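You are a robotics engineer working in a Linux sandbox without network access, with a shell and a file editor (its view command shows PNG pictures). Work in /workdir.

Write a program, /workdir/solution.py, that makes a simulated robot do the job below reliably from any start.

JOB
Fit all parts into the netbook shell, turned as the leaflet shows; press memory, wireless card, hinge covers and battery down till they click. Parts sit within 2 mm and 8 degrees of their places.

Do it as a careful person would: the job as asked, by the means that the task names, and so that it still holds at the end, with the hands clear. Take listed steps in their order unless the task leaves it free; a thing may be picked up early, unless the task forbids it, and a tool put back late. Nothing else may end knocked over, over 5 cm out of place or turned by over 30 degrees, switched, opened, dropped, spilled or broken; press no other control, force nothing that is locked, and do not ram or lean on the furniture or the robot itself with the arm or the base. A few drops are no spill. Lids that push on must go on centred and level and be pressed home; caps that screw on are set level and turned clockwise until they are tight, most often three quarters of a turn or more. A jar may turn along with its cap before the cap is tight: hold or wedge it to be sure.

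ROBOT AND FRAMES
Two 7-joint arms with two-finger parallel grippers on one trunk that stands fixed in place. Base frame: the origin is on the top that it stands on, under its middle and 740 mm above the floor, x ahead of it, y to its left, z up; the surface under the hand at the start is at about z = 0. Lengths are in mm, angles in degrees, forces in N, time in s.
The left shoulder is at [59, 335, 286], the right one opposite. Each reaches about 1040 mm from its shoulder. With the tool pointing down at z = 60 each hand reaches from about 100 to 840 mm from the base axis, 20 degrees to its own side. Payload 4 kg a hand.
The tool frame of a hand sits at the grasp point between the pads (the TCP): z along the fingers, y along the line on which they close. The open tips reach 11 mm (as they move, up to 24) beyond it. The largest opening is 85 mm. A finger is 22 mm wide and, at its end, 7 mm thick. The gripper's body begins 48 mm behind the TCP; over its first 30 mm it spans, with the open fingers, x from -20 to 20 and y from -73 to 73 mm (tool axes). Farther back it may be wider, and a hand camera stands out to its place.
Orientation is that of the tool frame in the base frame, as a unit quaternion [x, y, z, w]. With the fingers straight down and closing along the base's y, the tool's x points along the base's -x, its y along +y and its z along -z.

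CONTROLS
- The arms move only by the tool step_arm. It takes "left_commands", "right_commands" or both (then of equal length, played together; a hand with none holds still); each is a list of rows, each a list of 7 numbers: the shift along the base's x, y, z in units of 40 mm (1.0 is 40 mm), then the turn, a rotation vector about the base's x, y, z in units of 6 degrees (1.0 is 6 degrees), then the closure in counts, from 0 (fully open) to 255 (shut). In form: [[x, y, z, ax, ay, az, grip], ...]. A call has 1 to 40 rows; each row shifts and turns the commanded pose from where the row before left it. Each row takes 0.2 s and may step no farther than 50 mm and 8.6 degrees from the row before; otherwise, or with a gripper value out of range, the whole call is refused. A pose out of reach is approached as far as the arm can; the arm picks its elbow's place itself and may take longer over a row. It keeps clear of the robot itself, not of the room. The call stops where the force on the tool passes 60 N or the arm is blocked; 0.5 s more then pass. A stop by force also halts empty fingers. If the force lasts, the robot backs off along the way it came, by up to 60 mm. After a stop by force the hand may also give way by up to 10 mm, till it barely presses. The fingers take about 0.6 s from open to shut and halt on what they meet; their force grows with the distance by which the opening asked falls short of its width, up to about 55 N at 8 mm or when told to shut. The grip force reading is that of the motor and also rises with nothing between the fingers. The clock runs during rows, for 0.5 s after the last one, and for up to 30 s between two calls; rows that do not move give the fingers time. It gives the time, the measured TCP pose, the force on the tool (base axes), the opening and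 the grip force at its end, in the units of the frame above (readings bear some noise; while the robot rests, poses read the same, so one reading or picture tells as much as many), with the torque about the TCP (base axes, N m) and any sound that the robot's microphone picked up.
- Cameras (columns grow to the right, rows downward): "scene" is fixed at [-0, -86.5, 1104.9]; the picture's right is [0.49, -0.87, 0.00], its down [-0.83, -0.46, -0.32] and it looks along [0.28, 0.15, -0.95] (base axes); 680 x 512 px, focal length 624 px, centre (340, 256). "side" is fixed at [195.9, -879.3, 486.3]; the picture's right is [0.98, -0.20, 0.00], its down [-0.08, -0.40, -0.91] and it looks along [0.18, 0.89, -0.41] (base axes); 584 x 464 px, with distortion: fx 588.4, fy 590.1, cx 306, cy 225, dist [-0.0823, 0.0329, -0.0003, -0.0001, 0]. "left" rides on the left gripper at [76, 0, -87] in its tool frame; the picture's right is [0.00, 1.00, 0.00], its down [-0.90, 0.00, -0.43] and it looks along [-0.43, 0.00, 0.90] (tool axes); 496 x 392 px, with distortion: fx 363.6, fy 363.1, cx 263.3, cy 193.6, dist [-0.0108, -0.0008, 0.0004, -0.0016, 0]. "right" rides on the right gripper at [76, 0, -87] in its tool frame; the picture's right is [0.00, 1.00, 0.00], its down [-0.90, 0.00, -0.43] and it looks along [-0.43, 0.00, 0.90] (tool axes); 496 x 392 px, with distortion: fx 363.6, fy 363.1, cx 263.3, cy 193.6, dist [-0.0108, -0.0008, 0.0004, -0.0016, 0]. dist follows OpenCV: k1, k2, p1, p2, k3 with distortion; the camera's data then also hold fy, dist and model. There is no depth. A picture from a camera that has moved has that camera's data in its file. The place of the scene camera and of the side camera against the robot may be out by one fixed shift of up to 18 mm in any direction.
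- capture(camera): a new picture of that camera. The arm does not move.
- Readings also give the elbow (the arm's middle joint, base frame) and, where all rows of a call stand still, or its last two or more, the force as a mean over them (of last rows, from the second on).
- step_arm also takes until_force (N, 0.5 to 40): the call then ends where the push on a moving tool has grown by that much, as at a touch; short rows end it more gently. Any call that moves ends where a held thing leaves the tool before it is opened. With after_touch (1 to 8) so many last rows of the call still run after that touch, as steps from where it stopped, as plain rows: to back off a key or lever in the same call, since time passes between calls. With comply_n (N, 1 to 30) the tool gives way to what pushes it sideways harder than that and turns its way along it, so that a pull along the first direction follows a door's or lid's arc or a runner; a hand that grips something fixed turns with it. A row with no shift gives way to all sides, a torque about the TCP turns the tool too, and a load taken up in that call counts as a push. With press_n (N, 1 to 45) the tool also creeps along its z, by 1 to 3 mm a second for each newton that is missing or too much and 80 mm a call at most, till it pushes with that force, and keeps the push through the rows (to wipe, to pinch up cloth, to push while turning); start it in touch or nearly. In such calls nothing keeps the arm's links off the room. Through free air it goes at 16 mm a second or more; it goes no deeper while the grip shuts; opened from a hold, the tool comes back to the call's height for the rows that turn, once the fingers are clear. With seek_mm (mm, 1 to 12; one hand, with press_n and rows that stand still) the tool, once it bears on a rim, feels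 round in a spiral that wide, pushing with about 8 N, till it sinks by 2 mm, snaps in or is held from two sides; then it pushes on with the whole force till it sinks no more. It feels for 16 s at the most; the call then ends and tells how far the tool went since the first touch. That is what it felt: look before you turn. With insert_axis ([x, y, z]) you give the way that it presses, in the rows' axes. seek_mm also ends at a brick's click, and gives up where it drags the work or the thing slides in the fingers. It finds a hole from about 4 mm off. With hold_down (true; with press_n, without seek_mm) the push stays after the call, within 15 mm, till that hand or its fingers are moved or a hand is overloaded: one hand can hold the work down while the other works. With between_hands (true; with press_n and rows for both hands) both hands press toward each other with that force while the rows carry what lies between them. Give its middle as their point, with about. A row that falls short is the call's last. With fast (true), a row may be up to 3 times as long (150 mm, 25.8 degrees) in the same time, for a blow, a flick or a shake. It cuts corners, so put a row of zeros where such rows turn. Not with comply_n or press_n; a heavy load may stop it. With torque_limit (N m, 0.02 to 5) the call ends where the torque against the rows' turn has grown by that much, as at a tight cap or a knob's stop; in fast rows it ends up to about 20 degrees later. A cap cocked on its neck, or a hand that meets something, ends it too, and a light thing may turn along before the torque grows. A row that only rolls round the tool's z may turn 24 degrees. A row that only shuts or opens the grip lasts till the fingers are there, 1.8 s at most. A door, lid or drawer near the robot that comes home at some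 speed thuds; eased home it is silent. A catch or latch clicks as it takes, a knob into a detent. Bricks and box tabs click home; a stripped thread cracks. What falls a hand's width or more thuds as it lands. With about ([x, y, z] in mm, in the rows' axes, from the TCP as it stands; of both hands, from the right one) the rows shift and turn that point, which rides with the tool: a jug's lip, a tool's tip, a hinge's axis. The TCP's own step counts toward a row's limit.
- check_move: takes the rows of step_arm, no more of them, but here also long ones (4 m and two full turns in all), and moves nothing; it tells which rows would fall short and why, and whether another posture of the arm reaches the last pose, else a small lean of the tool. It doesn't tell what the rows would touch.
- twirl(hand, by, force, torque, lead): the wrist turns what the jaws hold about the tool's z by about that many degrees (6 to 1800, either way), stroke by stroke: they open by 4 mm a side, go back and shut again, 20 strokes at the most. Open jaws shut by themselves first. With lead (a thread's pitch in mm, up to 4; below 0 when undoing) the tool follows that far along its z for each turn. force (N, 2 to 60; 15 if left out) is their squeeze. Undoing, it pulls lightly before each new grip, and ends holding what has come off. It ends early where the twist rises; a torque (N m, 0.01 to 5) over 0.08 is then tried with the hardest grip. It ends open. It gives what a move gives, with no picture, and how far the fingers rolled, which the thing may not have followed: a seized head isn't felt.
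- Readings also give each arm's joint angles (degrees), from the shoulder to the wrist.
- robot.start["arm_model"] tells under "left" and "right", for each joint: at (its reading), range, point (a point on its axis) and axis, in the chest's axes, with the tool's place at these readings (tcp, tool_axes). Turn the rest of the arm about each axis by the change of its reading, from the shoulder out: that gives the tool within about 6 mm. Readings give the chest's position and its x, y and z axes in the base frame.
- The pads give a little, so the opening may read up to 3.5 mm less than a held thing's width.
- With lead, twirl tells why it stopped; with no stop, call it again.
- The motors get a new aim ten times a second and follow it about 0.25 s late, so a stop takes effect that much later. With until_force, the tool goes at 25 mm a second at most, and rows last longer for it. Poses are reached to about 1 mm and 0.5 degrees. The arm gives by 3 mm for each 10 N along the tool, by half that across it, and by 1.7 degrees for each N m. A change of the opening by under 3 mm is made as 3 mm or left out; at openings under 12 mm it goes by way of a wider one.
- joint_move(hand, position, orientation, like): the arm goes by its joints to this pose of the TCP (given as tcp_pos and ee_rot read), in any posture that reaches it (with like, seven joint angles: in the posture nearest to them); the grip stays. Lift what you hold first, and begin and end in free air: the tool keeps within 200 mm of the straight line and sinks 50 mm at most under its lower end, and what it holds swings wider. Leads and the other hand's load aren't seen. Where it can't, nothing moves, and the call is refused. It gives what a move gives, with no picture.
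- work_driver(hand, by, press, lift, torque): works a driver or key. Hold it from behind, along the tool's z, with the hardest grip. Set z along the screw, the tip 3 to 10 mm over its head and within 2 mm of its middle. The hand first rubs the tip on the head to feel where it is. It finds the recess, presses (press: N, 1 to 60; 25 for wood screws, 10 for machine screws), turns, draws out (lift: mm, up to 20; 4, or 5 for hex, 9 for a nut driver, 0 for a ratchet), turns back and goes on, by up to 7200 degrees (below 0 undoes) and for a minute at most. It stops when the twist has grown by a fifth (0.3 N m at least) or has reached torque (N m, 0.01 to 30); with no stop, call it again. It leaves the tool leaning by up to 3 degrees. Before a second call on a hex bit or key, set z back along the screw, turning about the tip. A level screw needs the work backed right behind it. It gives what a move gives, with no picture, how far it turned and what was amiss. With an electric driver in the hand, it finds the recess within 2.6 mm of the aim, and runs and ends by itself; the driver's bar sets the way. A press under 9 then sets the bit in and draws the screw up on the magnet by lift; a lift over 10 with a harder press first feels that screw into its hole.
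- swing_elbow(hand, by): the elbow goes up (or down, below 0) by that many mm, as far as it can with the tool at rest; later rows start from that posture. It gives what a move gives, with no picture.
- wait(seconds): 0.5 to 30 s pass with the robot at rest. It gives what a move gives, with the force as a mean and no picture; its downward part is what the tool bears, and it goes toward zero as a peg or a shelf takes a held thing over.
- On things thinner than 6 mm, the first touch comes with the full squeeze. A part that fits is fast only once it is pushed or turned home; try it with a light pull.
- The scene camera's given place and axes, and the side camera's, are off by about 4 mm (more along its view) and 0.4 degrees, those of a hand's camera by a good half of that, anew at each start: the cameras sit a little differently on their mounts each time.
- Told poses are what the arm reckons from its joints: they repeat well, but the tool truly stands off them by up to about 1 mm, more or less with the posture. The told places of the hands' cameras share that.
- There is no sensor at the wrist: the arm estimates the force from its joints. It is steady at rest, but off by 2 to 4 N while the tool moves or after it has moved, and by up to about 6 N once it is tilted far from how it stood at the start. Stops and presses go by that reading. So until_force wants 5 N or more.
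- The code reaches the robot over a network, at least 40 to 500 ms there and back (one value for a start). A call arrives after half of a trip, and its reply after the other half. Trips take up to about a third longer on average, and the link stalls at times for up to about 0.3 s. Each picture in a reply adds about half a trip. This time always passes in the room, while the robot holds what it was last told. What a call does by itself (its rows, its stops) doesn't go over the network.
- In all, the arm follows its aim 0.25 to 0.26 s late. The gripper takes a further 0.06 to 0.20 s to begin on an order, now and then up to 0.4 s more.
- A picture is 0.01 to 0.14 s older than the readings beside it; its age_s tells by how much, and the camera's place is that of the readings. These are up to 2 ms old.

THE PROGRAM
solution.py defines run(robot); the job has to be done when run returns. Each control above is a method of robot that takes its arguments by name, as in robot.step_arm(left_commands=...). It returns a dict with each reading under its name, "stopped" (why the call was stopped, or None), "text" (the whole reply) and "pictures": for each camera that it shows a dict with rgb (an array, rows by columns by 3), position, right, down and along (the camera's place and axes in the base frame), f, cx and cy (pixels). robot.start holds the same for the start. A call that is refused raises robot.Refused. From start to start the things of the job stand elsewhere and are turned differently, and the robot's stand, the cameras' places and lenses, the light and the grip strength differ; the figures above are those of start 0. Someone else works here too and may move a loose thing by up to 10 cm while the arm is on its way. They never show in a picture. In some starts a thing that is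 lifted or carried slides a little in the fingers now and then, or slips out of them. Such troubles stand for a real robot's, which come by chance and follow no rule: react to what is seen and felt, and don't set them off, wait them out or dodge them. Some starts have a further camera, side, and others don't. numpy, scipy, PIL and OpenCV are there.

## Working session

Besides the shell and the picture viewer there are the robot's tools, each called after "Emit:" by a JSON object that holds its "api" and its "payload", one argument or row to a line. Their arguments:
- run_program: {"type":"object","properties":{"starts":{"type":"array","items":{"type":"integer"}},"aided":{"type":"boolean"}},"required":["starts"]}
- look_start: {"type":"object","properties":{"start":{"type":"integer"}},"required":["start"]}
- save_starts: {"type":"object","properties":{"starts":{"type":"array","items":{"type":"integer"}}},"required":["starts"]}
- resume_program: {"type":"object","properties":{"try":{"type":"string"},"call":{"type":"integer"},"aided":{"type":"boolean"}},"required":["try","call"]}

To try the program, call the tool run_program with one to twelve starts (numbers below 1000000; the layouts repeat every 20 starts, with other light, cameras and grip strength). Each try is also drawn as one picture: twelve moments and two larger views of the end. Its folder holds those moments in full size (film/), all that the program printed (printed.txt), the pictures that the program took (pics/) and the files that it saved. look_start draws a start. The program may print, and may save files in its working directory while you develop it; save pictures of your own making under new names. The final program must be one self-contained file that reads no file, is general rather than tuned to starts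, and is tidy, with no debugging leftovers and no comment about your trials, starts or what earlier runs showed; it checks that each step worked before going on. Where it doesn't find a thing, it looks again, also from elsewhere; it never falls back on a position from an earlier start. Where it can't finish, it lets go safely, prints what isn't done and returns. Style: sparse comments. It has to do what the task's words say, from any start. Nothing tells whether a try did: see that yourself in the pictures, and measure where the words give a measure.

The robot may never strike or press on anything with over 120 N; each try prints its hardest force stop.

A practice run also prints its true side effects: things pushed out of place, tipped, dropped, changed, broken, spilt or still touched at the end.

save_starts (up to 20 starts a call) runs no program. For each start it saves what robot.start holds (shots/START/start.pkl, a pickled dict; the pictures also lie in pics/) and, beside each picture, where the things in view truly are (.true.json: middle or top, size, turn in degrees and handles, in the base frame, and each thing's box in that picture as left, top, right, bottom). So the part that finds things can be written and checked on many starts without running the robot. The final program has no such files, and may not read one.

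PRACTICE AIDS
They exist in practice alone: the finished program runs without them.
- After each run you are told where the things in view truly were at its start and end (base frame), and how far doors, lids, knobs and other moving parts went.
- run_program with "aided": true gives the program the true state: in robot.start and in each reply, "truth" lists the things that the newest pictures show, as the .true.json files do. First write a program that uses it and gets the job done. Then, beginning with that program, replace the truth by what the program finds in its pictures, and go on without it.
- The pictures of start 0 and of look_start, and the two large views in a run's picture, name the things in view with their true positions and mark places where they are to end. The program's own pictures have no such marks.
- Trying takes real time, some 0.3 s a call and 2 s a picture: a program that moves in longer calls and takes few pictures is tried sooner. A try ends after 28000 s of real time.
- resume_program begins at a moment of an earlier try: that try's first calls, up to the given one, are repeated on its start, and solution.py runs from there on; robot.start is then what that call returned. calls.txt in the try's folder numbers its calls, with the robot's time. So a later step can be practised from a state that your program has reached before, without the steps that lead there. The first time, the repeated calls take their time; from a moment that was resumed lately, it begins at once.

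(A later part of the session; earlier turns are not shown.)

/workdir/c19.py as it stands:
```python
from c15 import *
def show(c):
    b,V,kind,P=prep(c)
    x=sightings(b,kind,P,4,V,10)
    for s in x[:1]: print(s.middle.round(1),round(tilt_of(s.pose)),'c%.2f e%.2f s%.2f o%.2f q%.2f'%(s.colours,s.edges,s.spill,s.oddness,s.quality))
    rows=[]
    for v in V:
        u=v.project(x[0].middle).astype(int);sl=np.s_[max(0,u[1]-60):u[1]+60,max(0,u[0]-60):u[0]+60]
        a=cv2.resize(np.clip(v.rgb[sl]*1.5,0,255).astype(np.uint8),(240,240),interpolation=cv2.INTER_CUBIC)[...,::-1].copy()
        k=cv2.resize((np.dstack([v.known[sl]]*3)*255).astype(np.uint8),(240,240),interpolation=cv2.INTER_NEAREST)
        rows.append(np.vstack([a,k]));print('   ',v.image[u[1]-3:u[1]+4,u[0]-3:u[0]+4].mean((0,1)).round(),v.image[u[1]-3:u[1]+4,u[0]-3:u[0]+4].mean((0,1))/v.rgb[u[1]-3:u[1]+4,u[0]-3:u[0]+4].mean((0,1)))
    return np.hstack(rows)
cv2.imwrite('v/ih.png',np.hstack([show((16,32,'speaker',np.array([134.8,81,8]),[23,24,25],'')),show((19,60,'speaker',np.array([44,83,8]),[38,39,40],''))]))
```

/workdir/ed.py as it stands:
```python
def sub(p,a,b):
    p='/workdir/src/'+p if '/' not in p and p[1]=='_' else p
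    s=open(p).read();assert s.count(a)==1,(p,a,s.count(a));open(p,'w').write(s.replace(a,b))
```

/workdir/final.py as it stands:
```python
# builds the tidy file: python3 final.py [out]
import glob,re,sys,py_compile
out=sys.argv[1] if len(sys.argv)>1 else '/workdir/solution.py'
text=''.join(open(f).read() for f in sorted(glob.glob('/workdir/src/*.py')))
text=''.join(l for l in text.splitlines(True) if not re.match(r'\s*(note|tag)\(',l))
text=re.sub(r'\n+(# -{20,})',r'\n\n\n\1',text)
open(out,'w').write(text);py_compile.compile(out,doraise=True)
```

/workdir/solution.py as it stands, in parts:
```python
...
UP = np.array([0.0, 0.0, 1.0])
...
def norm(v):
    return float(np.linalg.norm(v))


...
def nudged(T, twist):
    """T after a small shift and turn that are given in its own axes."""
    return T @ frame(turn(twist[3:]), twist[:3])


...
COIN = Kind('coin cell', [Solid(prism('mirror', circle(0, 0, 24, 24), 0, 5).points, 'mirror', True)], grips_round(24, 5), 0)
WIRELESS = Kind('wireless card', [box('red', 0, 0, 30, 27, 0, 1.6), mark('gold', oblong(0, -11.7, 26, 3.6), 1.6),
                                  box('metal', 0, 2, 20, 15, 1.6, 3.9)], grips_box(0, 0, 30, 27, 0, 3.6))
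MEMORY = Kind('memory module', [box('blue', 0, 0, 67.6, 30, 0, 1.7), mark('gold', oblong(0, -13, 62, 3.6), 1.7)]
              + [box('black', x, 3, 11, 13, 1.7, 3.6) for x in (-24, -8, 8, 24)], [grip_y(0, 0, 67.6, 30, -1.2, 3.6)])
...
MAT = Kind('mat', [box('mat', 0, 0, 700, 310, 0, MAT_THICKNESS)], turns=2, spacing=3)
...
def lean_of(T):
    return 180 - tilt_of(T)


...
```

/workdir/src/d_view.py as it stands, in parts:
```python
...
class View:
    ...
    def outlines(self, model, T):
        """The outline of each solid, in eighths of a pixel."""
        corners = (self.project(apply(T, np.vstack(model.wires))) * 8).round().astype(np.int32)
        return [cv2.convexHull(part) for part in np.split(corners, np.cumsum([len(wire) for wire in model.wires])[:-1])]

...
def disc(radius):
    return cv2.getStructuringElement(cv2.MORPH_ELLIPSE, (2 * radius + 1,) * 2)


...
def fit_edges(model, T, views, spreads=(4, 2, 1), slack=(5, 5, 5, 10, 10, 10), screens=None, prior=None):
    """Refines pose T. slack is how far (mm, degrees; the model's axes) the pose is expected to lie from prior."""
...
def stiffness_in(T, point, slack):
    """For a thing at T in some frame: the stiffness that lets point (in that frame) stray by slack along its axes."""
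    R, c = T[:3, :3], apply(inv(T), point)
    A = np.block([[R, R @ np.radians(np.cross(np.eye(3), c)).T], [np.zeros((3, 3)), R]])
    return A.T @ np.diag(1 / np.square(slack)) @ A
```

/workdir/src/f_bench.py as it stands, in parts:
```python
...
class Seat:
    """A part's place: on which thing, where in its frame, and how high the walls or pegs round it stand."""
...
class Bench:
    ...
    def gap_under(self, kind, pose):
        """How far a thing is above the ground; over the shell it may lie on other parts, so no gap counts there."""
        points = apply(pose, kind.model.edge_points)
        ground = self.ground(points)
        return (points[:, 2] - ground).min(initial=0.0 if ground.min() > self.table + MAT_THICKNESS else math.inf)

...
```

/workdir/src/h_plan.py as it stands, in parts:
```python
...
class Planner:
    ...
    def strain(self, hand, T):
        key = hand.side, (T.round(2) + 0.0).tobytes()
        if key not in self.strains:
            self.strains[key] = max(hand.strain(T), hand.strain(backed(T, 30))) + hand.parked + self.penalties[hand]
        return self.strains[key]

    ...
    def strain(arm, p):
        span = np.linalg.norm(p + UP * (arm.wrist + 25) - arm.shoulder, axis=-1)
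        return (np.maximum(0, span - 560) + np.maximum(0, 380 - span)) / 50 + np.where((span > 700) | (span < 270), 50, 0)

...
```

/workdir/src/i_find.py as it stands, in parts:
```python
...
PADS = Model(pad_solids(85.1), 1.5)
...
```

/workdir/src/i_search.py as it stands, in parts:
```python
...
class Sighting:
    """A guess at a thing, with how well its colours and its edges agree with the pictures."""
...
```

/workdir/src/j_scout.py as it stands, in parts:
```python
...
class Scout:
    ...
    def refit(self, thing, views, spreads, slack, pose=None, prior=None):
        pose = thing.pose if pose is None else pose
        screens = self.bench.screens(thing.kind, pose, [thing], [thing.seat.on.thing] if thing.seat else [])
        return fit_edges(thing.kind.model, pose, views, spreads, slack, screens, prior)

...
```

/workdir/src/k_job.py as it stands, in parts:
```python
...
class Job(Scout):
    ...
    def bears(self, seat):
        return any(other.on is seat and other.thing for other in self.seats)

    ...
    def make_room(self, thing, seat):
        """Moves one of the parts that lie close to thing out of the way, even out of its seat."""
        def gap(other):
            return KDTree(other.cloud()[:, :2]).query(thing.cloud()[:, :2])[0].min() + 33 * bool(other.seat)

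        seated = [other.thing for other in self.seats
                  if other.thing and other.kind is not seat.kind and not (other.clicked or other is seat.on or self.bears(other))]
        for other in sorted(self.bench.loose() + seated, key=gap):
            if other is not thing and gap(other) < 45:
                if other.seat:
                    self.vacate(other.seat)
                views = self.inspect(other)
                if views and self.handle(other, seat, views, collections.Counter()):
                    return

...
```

View /workdir/v/ih.png

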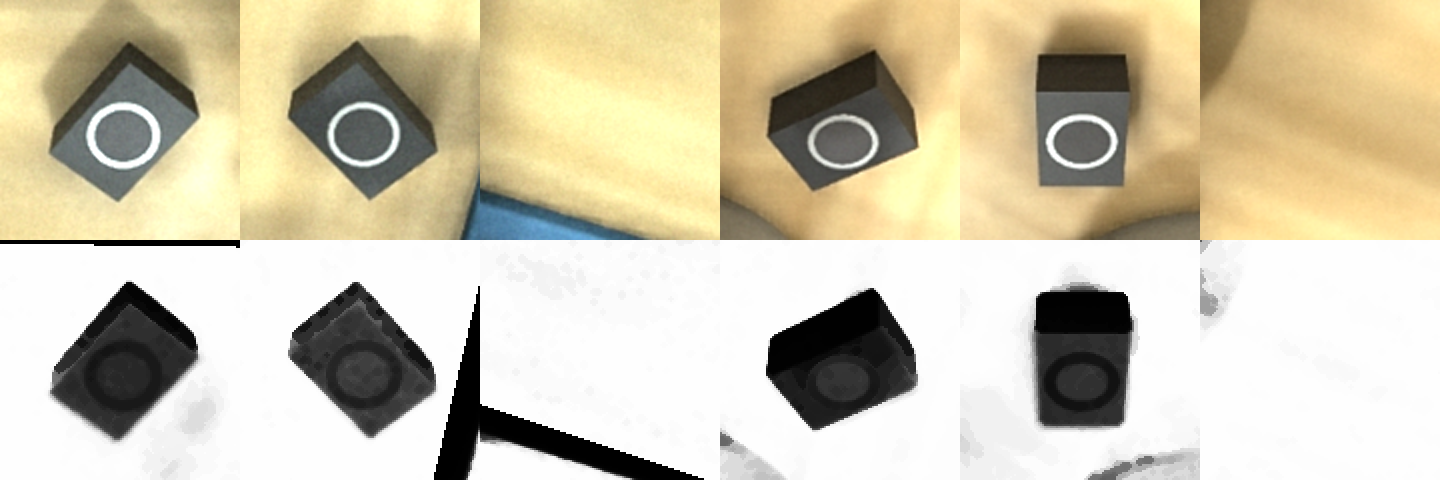

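```bash
cd /workdir && python3 final.py && python3 lint.py solution.py; wc solution.py; grep -n "note(\|tag(\|traceback\|pickle\|open(" solution.py; sed -n 60,238p src/a_base.py; sed -n 1,59p src/c_models.py; cat src/i_find.py
```

```text
unused local likeliest total
unused local likeliest total
unused def run
undefined set()
lines 2530 longest 136 over 130: 6
  2530  15658 127426 solution.py


def shifted(T, d):
    return frame(T[:3, :3], T[:3, 3] + d)


def raised(T, height):
    return shifted(T, UP * height)


def nudged(T, twist):
    """T after a small shift and turn that are given in its own axes."""
    return T @ frame(turn(twist[3:]), twist[:3])


def twist_between(A, B):
    D = inv(A) @ B
    return np.r_[D[:3, 3], turn_of(D[:3, :3])]


def yaw_of(T):
    return math.degrees(math.atan2(T[1, 0] - T[0, 1], T[0, 0] + T[1, 1]))


def tilt_of(T):
    return math.degrees(math.acos(np.clip(T[2, 2], -1, 1)))


def wrap(angle, period=360.0):
    return (angle + period / 2) % period - period / 2


def turn_onto(a, b):
    """The least turn that takes direction a to direction b."""
    axis = np.cross(a, b)
    if norm(axis) < 1e-9 and np.dot(a, b) < 0:
        return turn(180 * unit(np.cross(a, np.roll(a, 1) + [0.1, 0.2, 0.3])))
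    return turn(unit(axis) * math.degrees(math.atan2(norm(axis), np.dot(a, b))))


# ---------------------------------------------------------------- shapes made of convex solids

class Solid:
    def __init__(self, points, stuff, mark=False):
        self.points = np.asarray(points, float)
        self.stuff = stuff
        self.mark = mark

    def moved(self, T):
        return Solid(apply(T, self.points), self.stuff, self.mark)


def oblong(x, y, w, d):
    return np.array([[x + i * w / 2, y + j * d / 2] for i, j in ((-1, -1), (1, -1), (1, 1), (-1, 1))])


def sides(w, d, margin):
    """Points along the four sides of an oblong, moved inward by margin and kept away from its corners."""
    s = np.linspace(-1, 1, 6)
    return np.vstack([np.c_[s * (w / 2 - 4.6), np.full(6, k * (d / 2 - margin))] for k in (-1, 1)]
                     + [np.c_[np.full(6, k * (w / 2 - margin)), s * (d / 2 - 4.6)] for k in (-1, 1)])


def circle(x, y, diameter, n=16):
    a = 2 * np.pi * (np.arange(n) + 0.5) / n
    r = diameter / 2 / math.cos(math.pi / n) ** 0.7
    return np.c_[x + r * np.cos(a), y + r * np.sin(a)]


def stack(stuff, *levels):
    return Solid(np.vstack([np.c_[outline, np.full(len(outline), z)] for outline, z in levels]), stuff)


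def prism(stuff, outline, z0, z1):
    return stack(stuff, (outline, z0), (outline, z1))


def box(stuff, x, y, w, d, z0, z1):
    return prism(stuff, oblong(x, y, w, d), z0, z1)


def mark(stuff, outline, z, layer=1):
    """Something printed on a top face."""
    return Solid(prism(stuff, outline, z - 0.3, z + 0.03 * layer).points, stuff, True)


def scatter(solid, hull, spacing):
    """Evenly spread points on a solid's faces, as rows of place, normal, area and stuff."""
    shown = hull.simplices.min(1) >= solid.mark * len(solid.points) // 2
    a, b, c = solid.points[hull.simplices[shown]].transpose(1, 0, 2)
    ends = np.cumsum(np.linalg.norm(np.cross(b - a, c - a), axis=1) / 2)
    k = np.arange(math.ceil(ends[-1] / spacing ** 2)) + 0.5
    at = k * ends[-1] / len(k)
    f = np.searchsorted(ends, at)
    begins = np.r_[0, ends[:-1]]
    u, v = np.sqrt((at - begins[f]) / (ends[f] - begins[f]))[:, None], (k * 0.618034 % 1)[:, None]
    return np.c_[a[f] + u * (b[f] + v * (c[f] - b[f]) - a[f]), hull.equations[shown][f, :3],
                 np.tile([ends[-1] / len(k), STUFFS.index(solid.stuff)], (len(k), 1))]


class Model:
    """A rigid thing: its planes for ray casting, and points along its edges and on its faces."""

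    def __init__(self, solids, spacing=2.0):
        self.solids = solids
        self.corners = np.vstack([s.points for s in solids])
        self.low, self.high = self.corners.min(0), self.corners.max(0)
        self.stuffs = np.array([STUFFS.index(s.stuff) for s in solids])
        self.middles = np.array([(s.points.min(0) + s.points.max(0)) / 2 for s in solids])
        self.radii = np.array([np.linalg.norm(s.points - m, axis=1).max() for s, m in zip(solids, self.middles)])
        self.planes, edges, faces, first = [], [], [], 0
        for solid in solids:
            hull = ConvexHull(solid.points)
            planes = hull.equations
            self.planes.append(planes[np.unique(planes.round(4), axis=0, return_index=True)[1]])
            faces.append(scatter(solid, hull, spacing))
            for f, others in enumerate(hull.neighbors):
                for g in others[others > f]:
                    a, b = np.intersect1d(hull.simplices[f], hull.simplices[g])
                    facing = planes[f, :3] @ planes[g, :3]
                    on_top = min(a, b) >= len(solid.points) // 2
                    if facing < 0.9995 and (on_top or not solid.mark):
                        n = max(1, round(norm(solid.points[a] - solid.points[b]) / spacing))
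                        edges += [np.r_[first + a, first + b, (k + 0.5) / n, planes[f, :3], planes[g, :3]]
                                  for k in range(n)]
            first += len(solid.points)
        edges = np.array(edges)
        self.ends, self.share = edges[:, :2].astype(int), edges[:, 2:3]
        self.sides = edges[:, 3:].reshape(-1, 2, 3)
        a, b = self.corners[self.ends[:, 0]], self.corners[self.ends[:, 1]]
        self.edge_points, self.edge_ways = a + self.share * (b - a), unit(b - a)
        owners = np.repeat(np.arange(len(solids)), [len(s.points) for s in solids])[self.ends[::8, 0]]
        self.wires = [np.vstack([s.points, self.edge_points[::8][owners == k]]) for k, s in enumerate(solids)]
        self.skin, self.normals, self.areas, self.skin_stuffs = self.bare_faces(np.vstack(faces))
        self.cloud = np.vstack([self.corners, self.edge_points, self.skin])
        self.middle, self.size = (self.low + self.high) / 2, self.high - self.low
        self.radius = norm(self.size) / 2
        self.box = np.array(list(itertools.product(*zip(self.low, self.high))))

    def bare_faces(self, faces):
        outside = faces[:, :3] + 0.01 * faces[:, 3:6]
        bare = np.ones(len(faces), bool)
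        for planes in self.planes:
            bare &= (outside @ planes[:, :3].T + planes[:, 3]).max(1) > 0
        return faces[bare, :3], faces[bare, 3:6], faces[bare, 6], faces[bare, 7].astype(int)

    def seen_from_above(self, T):
        return np.vstack([self.corners, self.edge_points, self.skin[self.normals @ T[2, :3] > 0.2]])

    def cast(self, origin, rays):
        """Per ray: the distance to the first solid, its stuff (-1: none) and its normal there."""
        depth = np.full(len(rays), np.inf)
        stuff = np.full(len(rays), -1)
        normal = np.zeros((len(rays), 3))
        to = self.middles - origin
        near = (to ** 2).sum(1) - (rays @ to.T) ** 2 <= self.radii ** 2 + 1e-6
        for k in np.flatnonzero(near.any(0)):
            i = np.flatnonzero(near[:, k])
            planes = self.planes[k]
            slope = rays[i] @ planes[:, :3].T
            slope[np.abs(slope) < 1e-9] = 1e-9
            t = -(planes[:, :3] @ origin + planes[:, 3]) / slope
            enter = np.where(slope < 0, t, -np.inf)
            face, t_in = enter.argmax(1), enter.max(1)
            hit = (t_in < np.where(slope > 0, t, np.inf).min(1)) & (t_in > 0) & (t_in < depth[i])
            i = i[hit]
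            depth[i], stuff[i], normal[i] = t_in[hit], self.stuffs[k], planes[face[hit], :3]
        return depth, stuff, normal


class Assembly(Model):
    """The edges and solids of several things together, in the frame of the first."""

    def __init__(self, things):
        parts = [(thing.kind.model, inv(things[0].pose) @ thing.pose) for thing in things]
        self.planes = [planes @ inv(T) for model, T in parts for planes in model.planes]
        fields = [(model.stuffs, model.radii, apply(T, model.middles), apply(T, model.edge_points),
                   model.edge_ways @ T[:3, :3].T, model.sides @ T[:3, :3].T) for model, T in parts]
        self.stuffs, self.radii, self.middles, self.edge_points, self.edge_ways, self.sides = map(np.concatenate, zip(*fields))

FLOOR = 3.0
MAT_THICKNESS = 8.0
CLICK_TRAVEL = 1.1


def rounded(w, d, r):
    arcs = [np.radians(90 * k + np.linspace(0, 90, 5)) for k in range(4)]
    return np.vstack([c + r * np.c_[np.cos(a), np.sin(a)]
                      for c, a in zip(np.roll(oblong(0, 0, w - 2 * r, d - 2 * r), 2, 0), arcs)])


def ring(stuff, inner, outer, z0, z1):
    return [prism(stuff, np.array([inner[k - 1], outer[k - 1], outer[k], inner[k]]), z0, z1) for k in range(len(inner))]


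def wall(stuff, a, b, z0, z1):
    """A 2 mm wall to the right of the line from a to b, bevelled toward that line."""
    a, b = np.array(a, float), np.array(b, float)
    out = unit([b[1] - a[1], a[0] - b[0]])
    foot, top = (np.array([a + t * out, a + 2 * out, b + 2 * out, b + t * out]) for t in (0, 1.85))
    return stack(stuff, (foot, z0), (foot, z1 - 1.1), (top, z1))


def pocket(x, y, w, d):
    corners = oblong(x, y, w + 0.75, d + 0.75)
    ways = unit(corners - np.roll(corners, 1, 0))
    return [wall('grey', corners[k - 1] - 2 * ways[k], corners[k] + 2 * ways[k], FLOOR, FLOOR + 3.5) for k in range(4)]


def socket(x, y, w, d, arm):
    w, d = w / 2 + 0.38, d / 2 + 0.38
    lines = np.array([[[w, -d - 2], [w, d + 2]], [[w + 2, d], [w - arm, d]], [[w - arm, -d], [w + 2, -d]]])
    return [wall('black', *(side * line + [x, y]), 2, 6.5) for side in (-1, 1) for line in lines]


def peg(stuff, x, y, z0, z1):
    return stack(stuff, (circle(x, y, 3.7, 10), z0), (circle(x, y, 3.7, 10), z1 - 2.4), (circle(x, y, 0.8, 10), z1))


def holes(places, z, diameter, collar=0):
    return ([mark('gold', circle(x, y, collar), z) for x, y in places if collar]
            + [mark('hole', circle(x, y, diameter, 12), z, 2) for x, y in places])


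def shell_solids():
    """x runs to the right in the leaflet, y to the back, z up from the mat."""
    inner = rounded(260, 178, 6)
    solids = [prism('white', inner, 0, FLOOR)] + ring('white', inner, rounded(266.3, 184.3, 9.15), 0, 10)
    for place in ((0, 63, 186, 44), (52, 9, 45, 45), (55, -64, 54, 39), (-50, -72, 36, 24),
                  (-114, -71, 20, 28), (114, -71, 20, 28), (117, 20, 18, 14)):
        solids += pocket(*place)
    solids += [peg('grey', x, -64, FLOOR, 13) for x in (19, 91)]
    solids += [peg('grey', x, y, FLOOR, 11) for x in (-114, 114) for y in (50, 74)]
    for x, y in ((87, -15), (87, -33), (-37, 26), (9, -10), (-115, 26)):
        solids += [peg('grey', x, y, FLOOR, 12), prism('grey', circle(x, y, 9), FLOOR, 5.5)]
    return solids + [prism('grey', circle(x, y, 7.1), FLOOR, 5.5) for x, y in ((117, -24), (-115, -44), (-33, -44))]



# ---------------------------------------------------------------- finding the shell and the mat; calibrating a camera

def own_fingers(view):
    return [(fingers(round(view.width)), view.tool, 1.0)]


def mosaic(bench, views, height, layer_of):
    """Per cell of the bench: the mean of what the views show there at this height, or 0."""
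    points = np.dstack([bench.grid, np.full(bench.SHAPE, bench.table + height)])
    total, count = np.zeros(bench.SHAPE), np.zeros(bench.SHAPE)
    for view in views:
        values, shown = view.pick(layer_of(view), points)
        total += shown * values
        count += shown
    return total / np.maximum(count, 1)


def bluish(rgb):
    return rgb[..., 1:].mean(-1) > 1.35 * rgb[..., 0] + 3


def blue_map(bench, views):
    return mosaic(bench, views, MAT_THICKNESS, lambda view: 2.0 * bluish(view.image) - 1)


def best_match(bench, values, pattern, yaws):
    """Where values are 1 on a pattern's first area and -1 on its second; a score of 2 is a perfect match."""
    half = round(260 / bench.CELL)
    spots = bench.CELL * (np.moveaxis(np.indices((2 * half + 1,) * 2), 0, -1) - half)
    best = -math.inf, None
    for yaw in yaws:
        high, low = pattern(*np.moveaxis(spots @ rz(yaw)[:2, :2], -1, 0))
        score = cv2.filter2D(values.astype(np.float32), -1, high / high.sum() - low / low.sum(), borderType=cv2.BORDER_CONSTANT)
        ij = np.unravel_index(score.argmax(), score.shape)
        if score[ij] > best[0]:
            best = score[ij], flat(*bench.grid[ij], bench.table, yaw)
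    return best


def guess_shell(bench, views):
    """Where a gap in the blue is most like the shell's outline."""
    def outline(x, y):
        beyond = np.maximum(np.abs(x) - SHELL.model.high[0], np.abs(y) - SHELL.model.high[1])
        return (beyond > 3) & (beyond < 25), beyond < -3

    return raised(best_match(bench, blue_map(bench, views), outline, range(-180, 0, 5))[1], MAT_THICKNESS)


def fit_shell(guess, views):
    """The better fit of the shell's two ways round."""
    return max((fit_edges(SHELL.model, guess @ flat(0, 0, 0, yaw), views, (8, 5, 3, 1.5, 1), (8, 8, 2, 0.1, 0.1, 4),
                          own_fingers) for yaw in (0, 180)), key=lambda fit: fit.score)


def find_mat(bench, views, shell):
    blue = ndimage.binary_opening(blue_map(bench, views) > 0, iterations=2)
    labels = ndimage.label(ndimage.binary_dilation(blue, iterations=3))[0] * blue
    near = blue & (np.linalg.norm(bench.grid - shell[:2, 3], axis=-1) < 200)
    cells = bench.grid[labels == np.bincount(labels[near]).argmax()]
    middle, size, yaw = cv2.minAreaRect(cells.astype(np.float32))
    pose = flat(*middle, bench.table, yaw + 90 * (size[0] < size[1]))
    if pose[:2, 1] @ shell[:2, 1] < 0:
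        pose = pose @ flat(0, 0, 0, 180)
    return fit_edges(MAT.model, pose, views, (8, 4, 2, 1), (8, 8, 0.01, 0.01, 0.01, 2), own_fingers).pose


def white_balance(views):
    """The gain that gives the mat its usual colour."""
    colours = np.array([view.rgb[::4, ::4] for view in views], float).reshape(-1, 3)
    colours = colours[bluish(colours) & (colours[:, 2] > 50)]
    return COLOURS[STUFFS.index('mat')] / np.median(colours, 0) if len(colours) > 300 else 1.0


PADS = Model(pad_solids(85.1), 1.5)


def calibrate(views, shell):
    """Where the camera sits on its tool, from pictures of the shell and of the open finger pads; and the shell's pose."""
    guesses = [shifted(shell, 8 * way) for way in np.vstack([np.zeros(3), np.eye(3), -np.eye(3)])]
    fits = [max((fit_edges(SHELL.model, T, [view], (7, 4, 2, 1), (4, 4, 4, 0.3, 0.3, 0.5), own_fingers) for T in guesses),
                key=lambda fit: fit.score) for view in views]
    seen = [(view.tool, inv(view.camera) @ fit.pose) for view, fit in zip(views, fits) if fit.score > 0.35]
    starts = itertools.product((-3, 3), (-2.5, 2.5), (-7, -3.5, 0, 3.5, 7))
    view, pads = max(((view, fit_edges(PADS, nudged(view.tool, [*start, 0, 0, 0]), [view], (8, 5, 3, 1.5, 1), (3, 3, 3, 0.3, 0.3, 0.3)))
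                      for start, view in zip(starts, itertools.cycle(views[:3]))), key=lambda pair: pair[1].score)
    pads = inv(view.camera) @ pads.pose

    def misfit(x):
        mount, place = nudged(MOUNT, x[:6]), nudged(shell, x[6:])
        errors = [twist_between(tool, place @ inv(mount @ T)) / [0.3, 0.3, 0.3, 0.05, 0.05, 0.05] for tool, T in seen]
        return np.concatenate(errors + [x[:6] / [3, 3, 3, 0.3, 0.3, 0.3], x[6:] / 30, (mount @ pads)[:3, 3] / [0.5, 0.2, 0.15]])

    r = least_squares(misfit, np.zeros(12), loss='soft_l1')
    note('calib', r.x, r.fun[-3:], [round(f.score, 2) for f in fits], np.abs(r.fun[:-15]).max(initial=0))
    return nudged(MOUNT, r.x[:6]), nudged(shell, r.x[6:])
```

```bash
cd /workdir && awk 'length>128{print FILENAME":"FNR": "length": "$0}' src/*.py | grep -v "note(" ; awk '{n=length; if(n>120)c++} END{print c}' solution.py; grep -n "#" solution.py | grep -v "# -----"
```

```text
src/d_view.py:86: 131:         areas += [([stuff], cv2.dilate((paint == stuff).astype(np.uint8), disc(3)) > 0) for stuff in np.unique(paint[paint < 255])]
src/d_view.py:95: 132:         outlines = [outline for thing in things if thing.kind is not MAT for outline in self.outlines(thing.kind.model, thing.pose)]
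src/f_bench.py:60: 131:             Seat(COIN, board, -32, -24, 3.1, 1.9), Seat(WIRELESS, board, 46, 22, 4.3, 1.5), Seat(MEMORY, board, 24, -24, 4.4, 1.5),
src/h_plan.py:142: 131:                     cost = self.strain(hand, T) + lean_of(T) / 15 + grip.cost + self.penalties[grip] + self.penalties[hand, family]
src/i_find.py:85: 136:     view, pads = max(((view, fit_edges(PADS, nudged(view.tool, [*start, 0, 0, 0]), [view], (8, 5, 3, 1.5, 1), (3, 3, 3, 0.3, 0.3, 0.3)))
src/i_search.py:65: 129:     tilts, yaws = (Rotation.from_rotvec(v, degrees=True) for v in (states[:, [4, 5, 5]] * [1, 1, 0], np.outer(states[:, 3], UP)))
src/i_search.py:137: 134:         found = sorted((Sighting(kind, fit.pose, 0.3 + (fit.score - 0.3) * fit.count / length, views, bench.gap_under(kind, fit.pose))
src/j_scout.py:205: 129:             if other is not thing and norm(other.middle - thing.middle) < other.kind.model.radius + thing.kind.model.radius + 25:
src/k_job.py:103: 129:             return self.refit(thing, [view], (4, 2, 1), stiffness_in(hand.grasped, tips[:3, 3], slack), view.tool @ start, usual)
src/k_job.py:291: 130:                   if other.thing and other.kind is not seat.kind and not (other.clicked or other is seat.on or self.bears(other))]
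55
243:# Per stuff: its colour, how much darker and brighter light and shade make it, and how much its saturation varies.
486:# The coin's side mirrors the ground, so only its top is looked for.
2440:            # The wireless card lies at the edge of the board's supports, so it is pressed a little toward them.
```

```bash
cd /workdir && export OMP_NUM_THREADS=1 OPENBLAS_NUM_THREADS=1 && python3 - <<'E'
from ed import sub
sub('d_view.py',"""        areas += [([stuff], cv2.dilate((paint == stuff).astype(np.uint8), disc(3)) > 0) for stuff in np.unique(paint[paint < 255])]
""","""        for stuff in np.unique(paint[paint < 255]):
            areas.append(([stuff], cv2.dilate((paint == stuff).astype(np.uint8), disc(3)) > 0))
""")
sub('d_view.py',"""        outlines = [outline for thing in things if thing.kind is not MAT for outline in self.outlines(thing.kind.model, thing.pose)]
""","""        outlines = [outline for thing in things if thing.kind is not MAT
                    for outline in self.outlines(thing.kind.model, thing.pose)]
""")
sub('f_bench.py',"""            Seat(COIN, board, -32, -24, 3.1, 1.9), Seat(WIRELESS, board, 46, 22, 4.3, 1.5), Seat(MEMORY, board, 24, -24, 4.4, 1.5),
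""","""            Seat(COIN, board, -32, -24, 3.1, 1.9), Seat(WIRELESS, board, 46, 22, 4.3, 1.5),
            Seat(MEMORY, board, 24, -24, 4.4, 1.5),
""")
sub('h_plan.py',"""                    cost = self.strain(hand, T) + lean_of(T) / 15 + grip.cost + self.penalties[grip] + self.penalties[hand, family]
""","""                    cost = self.strain(hand, T) + lean_of(T) / 15 + grip.cost
                    cost += self.penalties[grip] + self.penalties[hand, family]
""")
sub('i_find.py',"""    view, pads = max(((view, fit_edges(PADS, nudged(view.tool, [*start, 0, 0, 0]), [view], (8, 5, 3, 1.5, 1), (3, 3, 3, 0.3, 0.3, 0.3)))
""","""    slack = 3, 3, 3, 0.3, 0.3, 0.3
    view, pads = max(((view, fit_edges(PADS, nudged(view.tool, [*start, 0, 0, 0]), [view], (8, 5, 3, 1.5, 1), slack))
""")
sub('i_find.py',"x[:6] / [3, 3, 3, 0.3, 0.3, 0.3], x[6:] / 30","x[:6] / slack, x[6:] / 30")
sub('i_search.py',"""    tilts, yaws = (Rotation.from_rotvec(v, degrees=True) for v in (states[:, [4, 5, 5]] * [1, 1, 0], np.outer(states[:, 3], UP)))
""","""    tilts = Rotation.from_rotvec(states[:, [4, 5, 5]] * [1, 1, 0], degrees=True)
    yaws = Rotation.from_rotvec(np.outer(states[:, 3], UP), degrees=True)
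""")
sub('i_search.py',"""        found = sorted((Sighting(kind, fit.pose, 0.3 + (fit.score - 0.3) * fit.count / length, views, bench.gap_under(kind, fit.pose))
                        for fit in fits), key=lambda sighting: -sighting.quality)
""","""        found = [Sighting(kind, pose, 0.3 + (score - 0.3) * count / length, views, bench.gap_under(kind, pose))
                 for pose, score, count in fits]
        found.sort(key=lambda sighting: -sighting.quality)
""")
sub('j_scout.py',"""            if other is not thing and norm(other.middle - thing.middle) < other.kind.model.radius + thing.kind.model.radius + 25:
""","""            gap = norm(other.middle - thing.middle) - other.kind.model.radius - thing.kind.model.radius
            if other is not thing and gap < 25:
""")
sub('k_job.py',"""            return self.refit(thing, [view], (4, 2, 1), stiffness_in(hand.grasped, tips[:3, 3], slack), view.tool @ start, usual)
""","""            stiffness = stiffness_in(hand.grasped, tips[:3, 3], slack)
            return self.refit(thing, [view], (4, 2, 1), stiffness, view.tool @ start, usual)
""")
sub('k_job.py',"""        seated = [other.thing for other in self.seats
                  if other.thing and other.kind is not seat.kind and not (other.clicked or other is seat.on or self.bears(other))]
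""","""        seated = [other.thing for other in self.seats if other.thing and other.kind is not seat.kind
                  and not (other.clicked or other is seat.on or self.bears(other))]
""")
E
python3 final.py && python3 lint.py solution.py && python3 c19.py && python3 c17.py && python3 t22.py 17 41 && mkdir -p old/m21 && cp src/*.py solution.py old/m21/ && md5sum solution.py
```

```text
unused local likeliest total
unused local likeliest total
unused def run
undefined set()
lines 2539 longest 128 over 130: 0
[134.8  80.9   8.1] 0 c0.07 e0.46 s0.00 o0.00 q0.53
    [83. 82. 82.] [1.08 1.02 1.01]
    [62. 61. 60.] [1.09 1.02 1.01]
    [195. 170. 123.] [1.09 1.02 1.01]
[44.1 82.9  8. ] 0 c0.21 e0.58 s0.00 o0.00 q0.79
    [77. 77. 76.] [0.88 0.89 0.93]
    [103. 106. 108.] [0.88 0.89 0.93]
    [125. 106.  73.] [0.89 0.9  0.94]
[303.85 -98.43  16.51] 90.00008505426159 None
 without speaker 3.6 ('right', 443, np.float64(22.8), 11, 1.7, (array([ 418., -205.,   10.]), 23), 34, 34) | its own ('left', 0, np.float64(3.4), 20, 4.0, (array([ 208., -162.,    8.]), 0), 0, 0)
 without flash drive 8.0 None | its own ('left', 96, np.float64(5.1), 39, 4.0, (array([  78., -118.,   -0.]), 0), 0, 0)
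 without port board 0.3 None | its own ('left', 0, np.float64(3.5), 16, 4.0, (array([ 208., -162.,    8.]), 0), 0, 0)
(18, 68, 'wireless card') 177 ('left', 109, np.float64(49.8), 27, 2.5, (array([  69., -132.,   54.]), 79), 31, 67) 0.3
   on the mat ('left', 12, np.float64(51.0), 30, 4.0, (array([  69., -132.,   53.]), 68), 45, 67)
(18, 71, 'wireless card') 163 ('right', 12, np.float64(47.0), 30, 4.0, (array([ 448., -261.,   61.]), 68), 31, 67) 0.3
   on the mat None
(19, 75, 'wireless card') 135 ('right', 9, np.float64(39.5), 30, 4.0, (array([487.,  13.,  61.]), 34), 35, 68) 0.3
   on the mat None
41 missing [] [] | hull ['main board 26'] 75s
cf7aead880f36afd5e15e828075bbe06  solution.py
```

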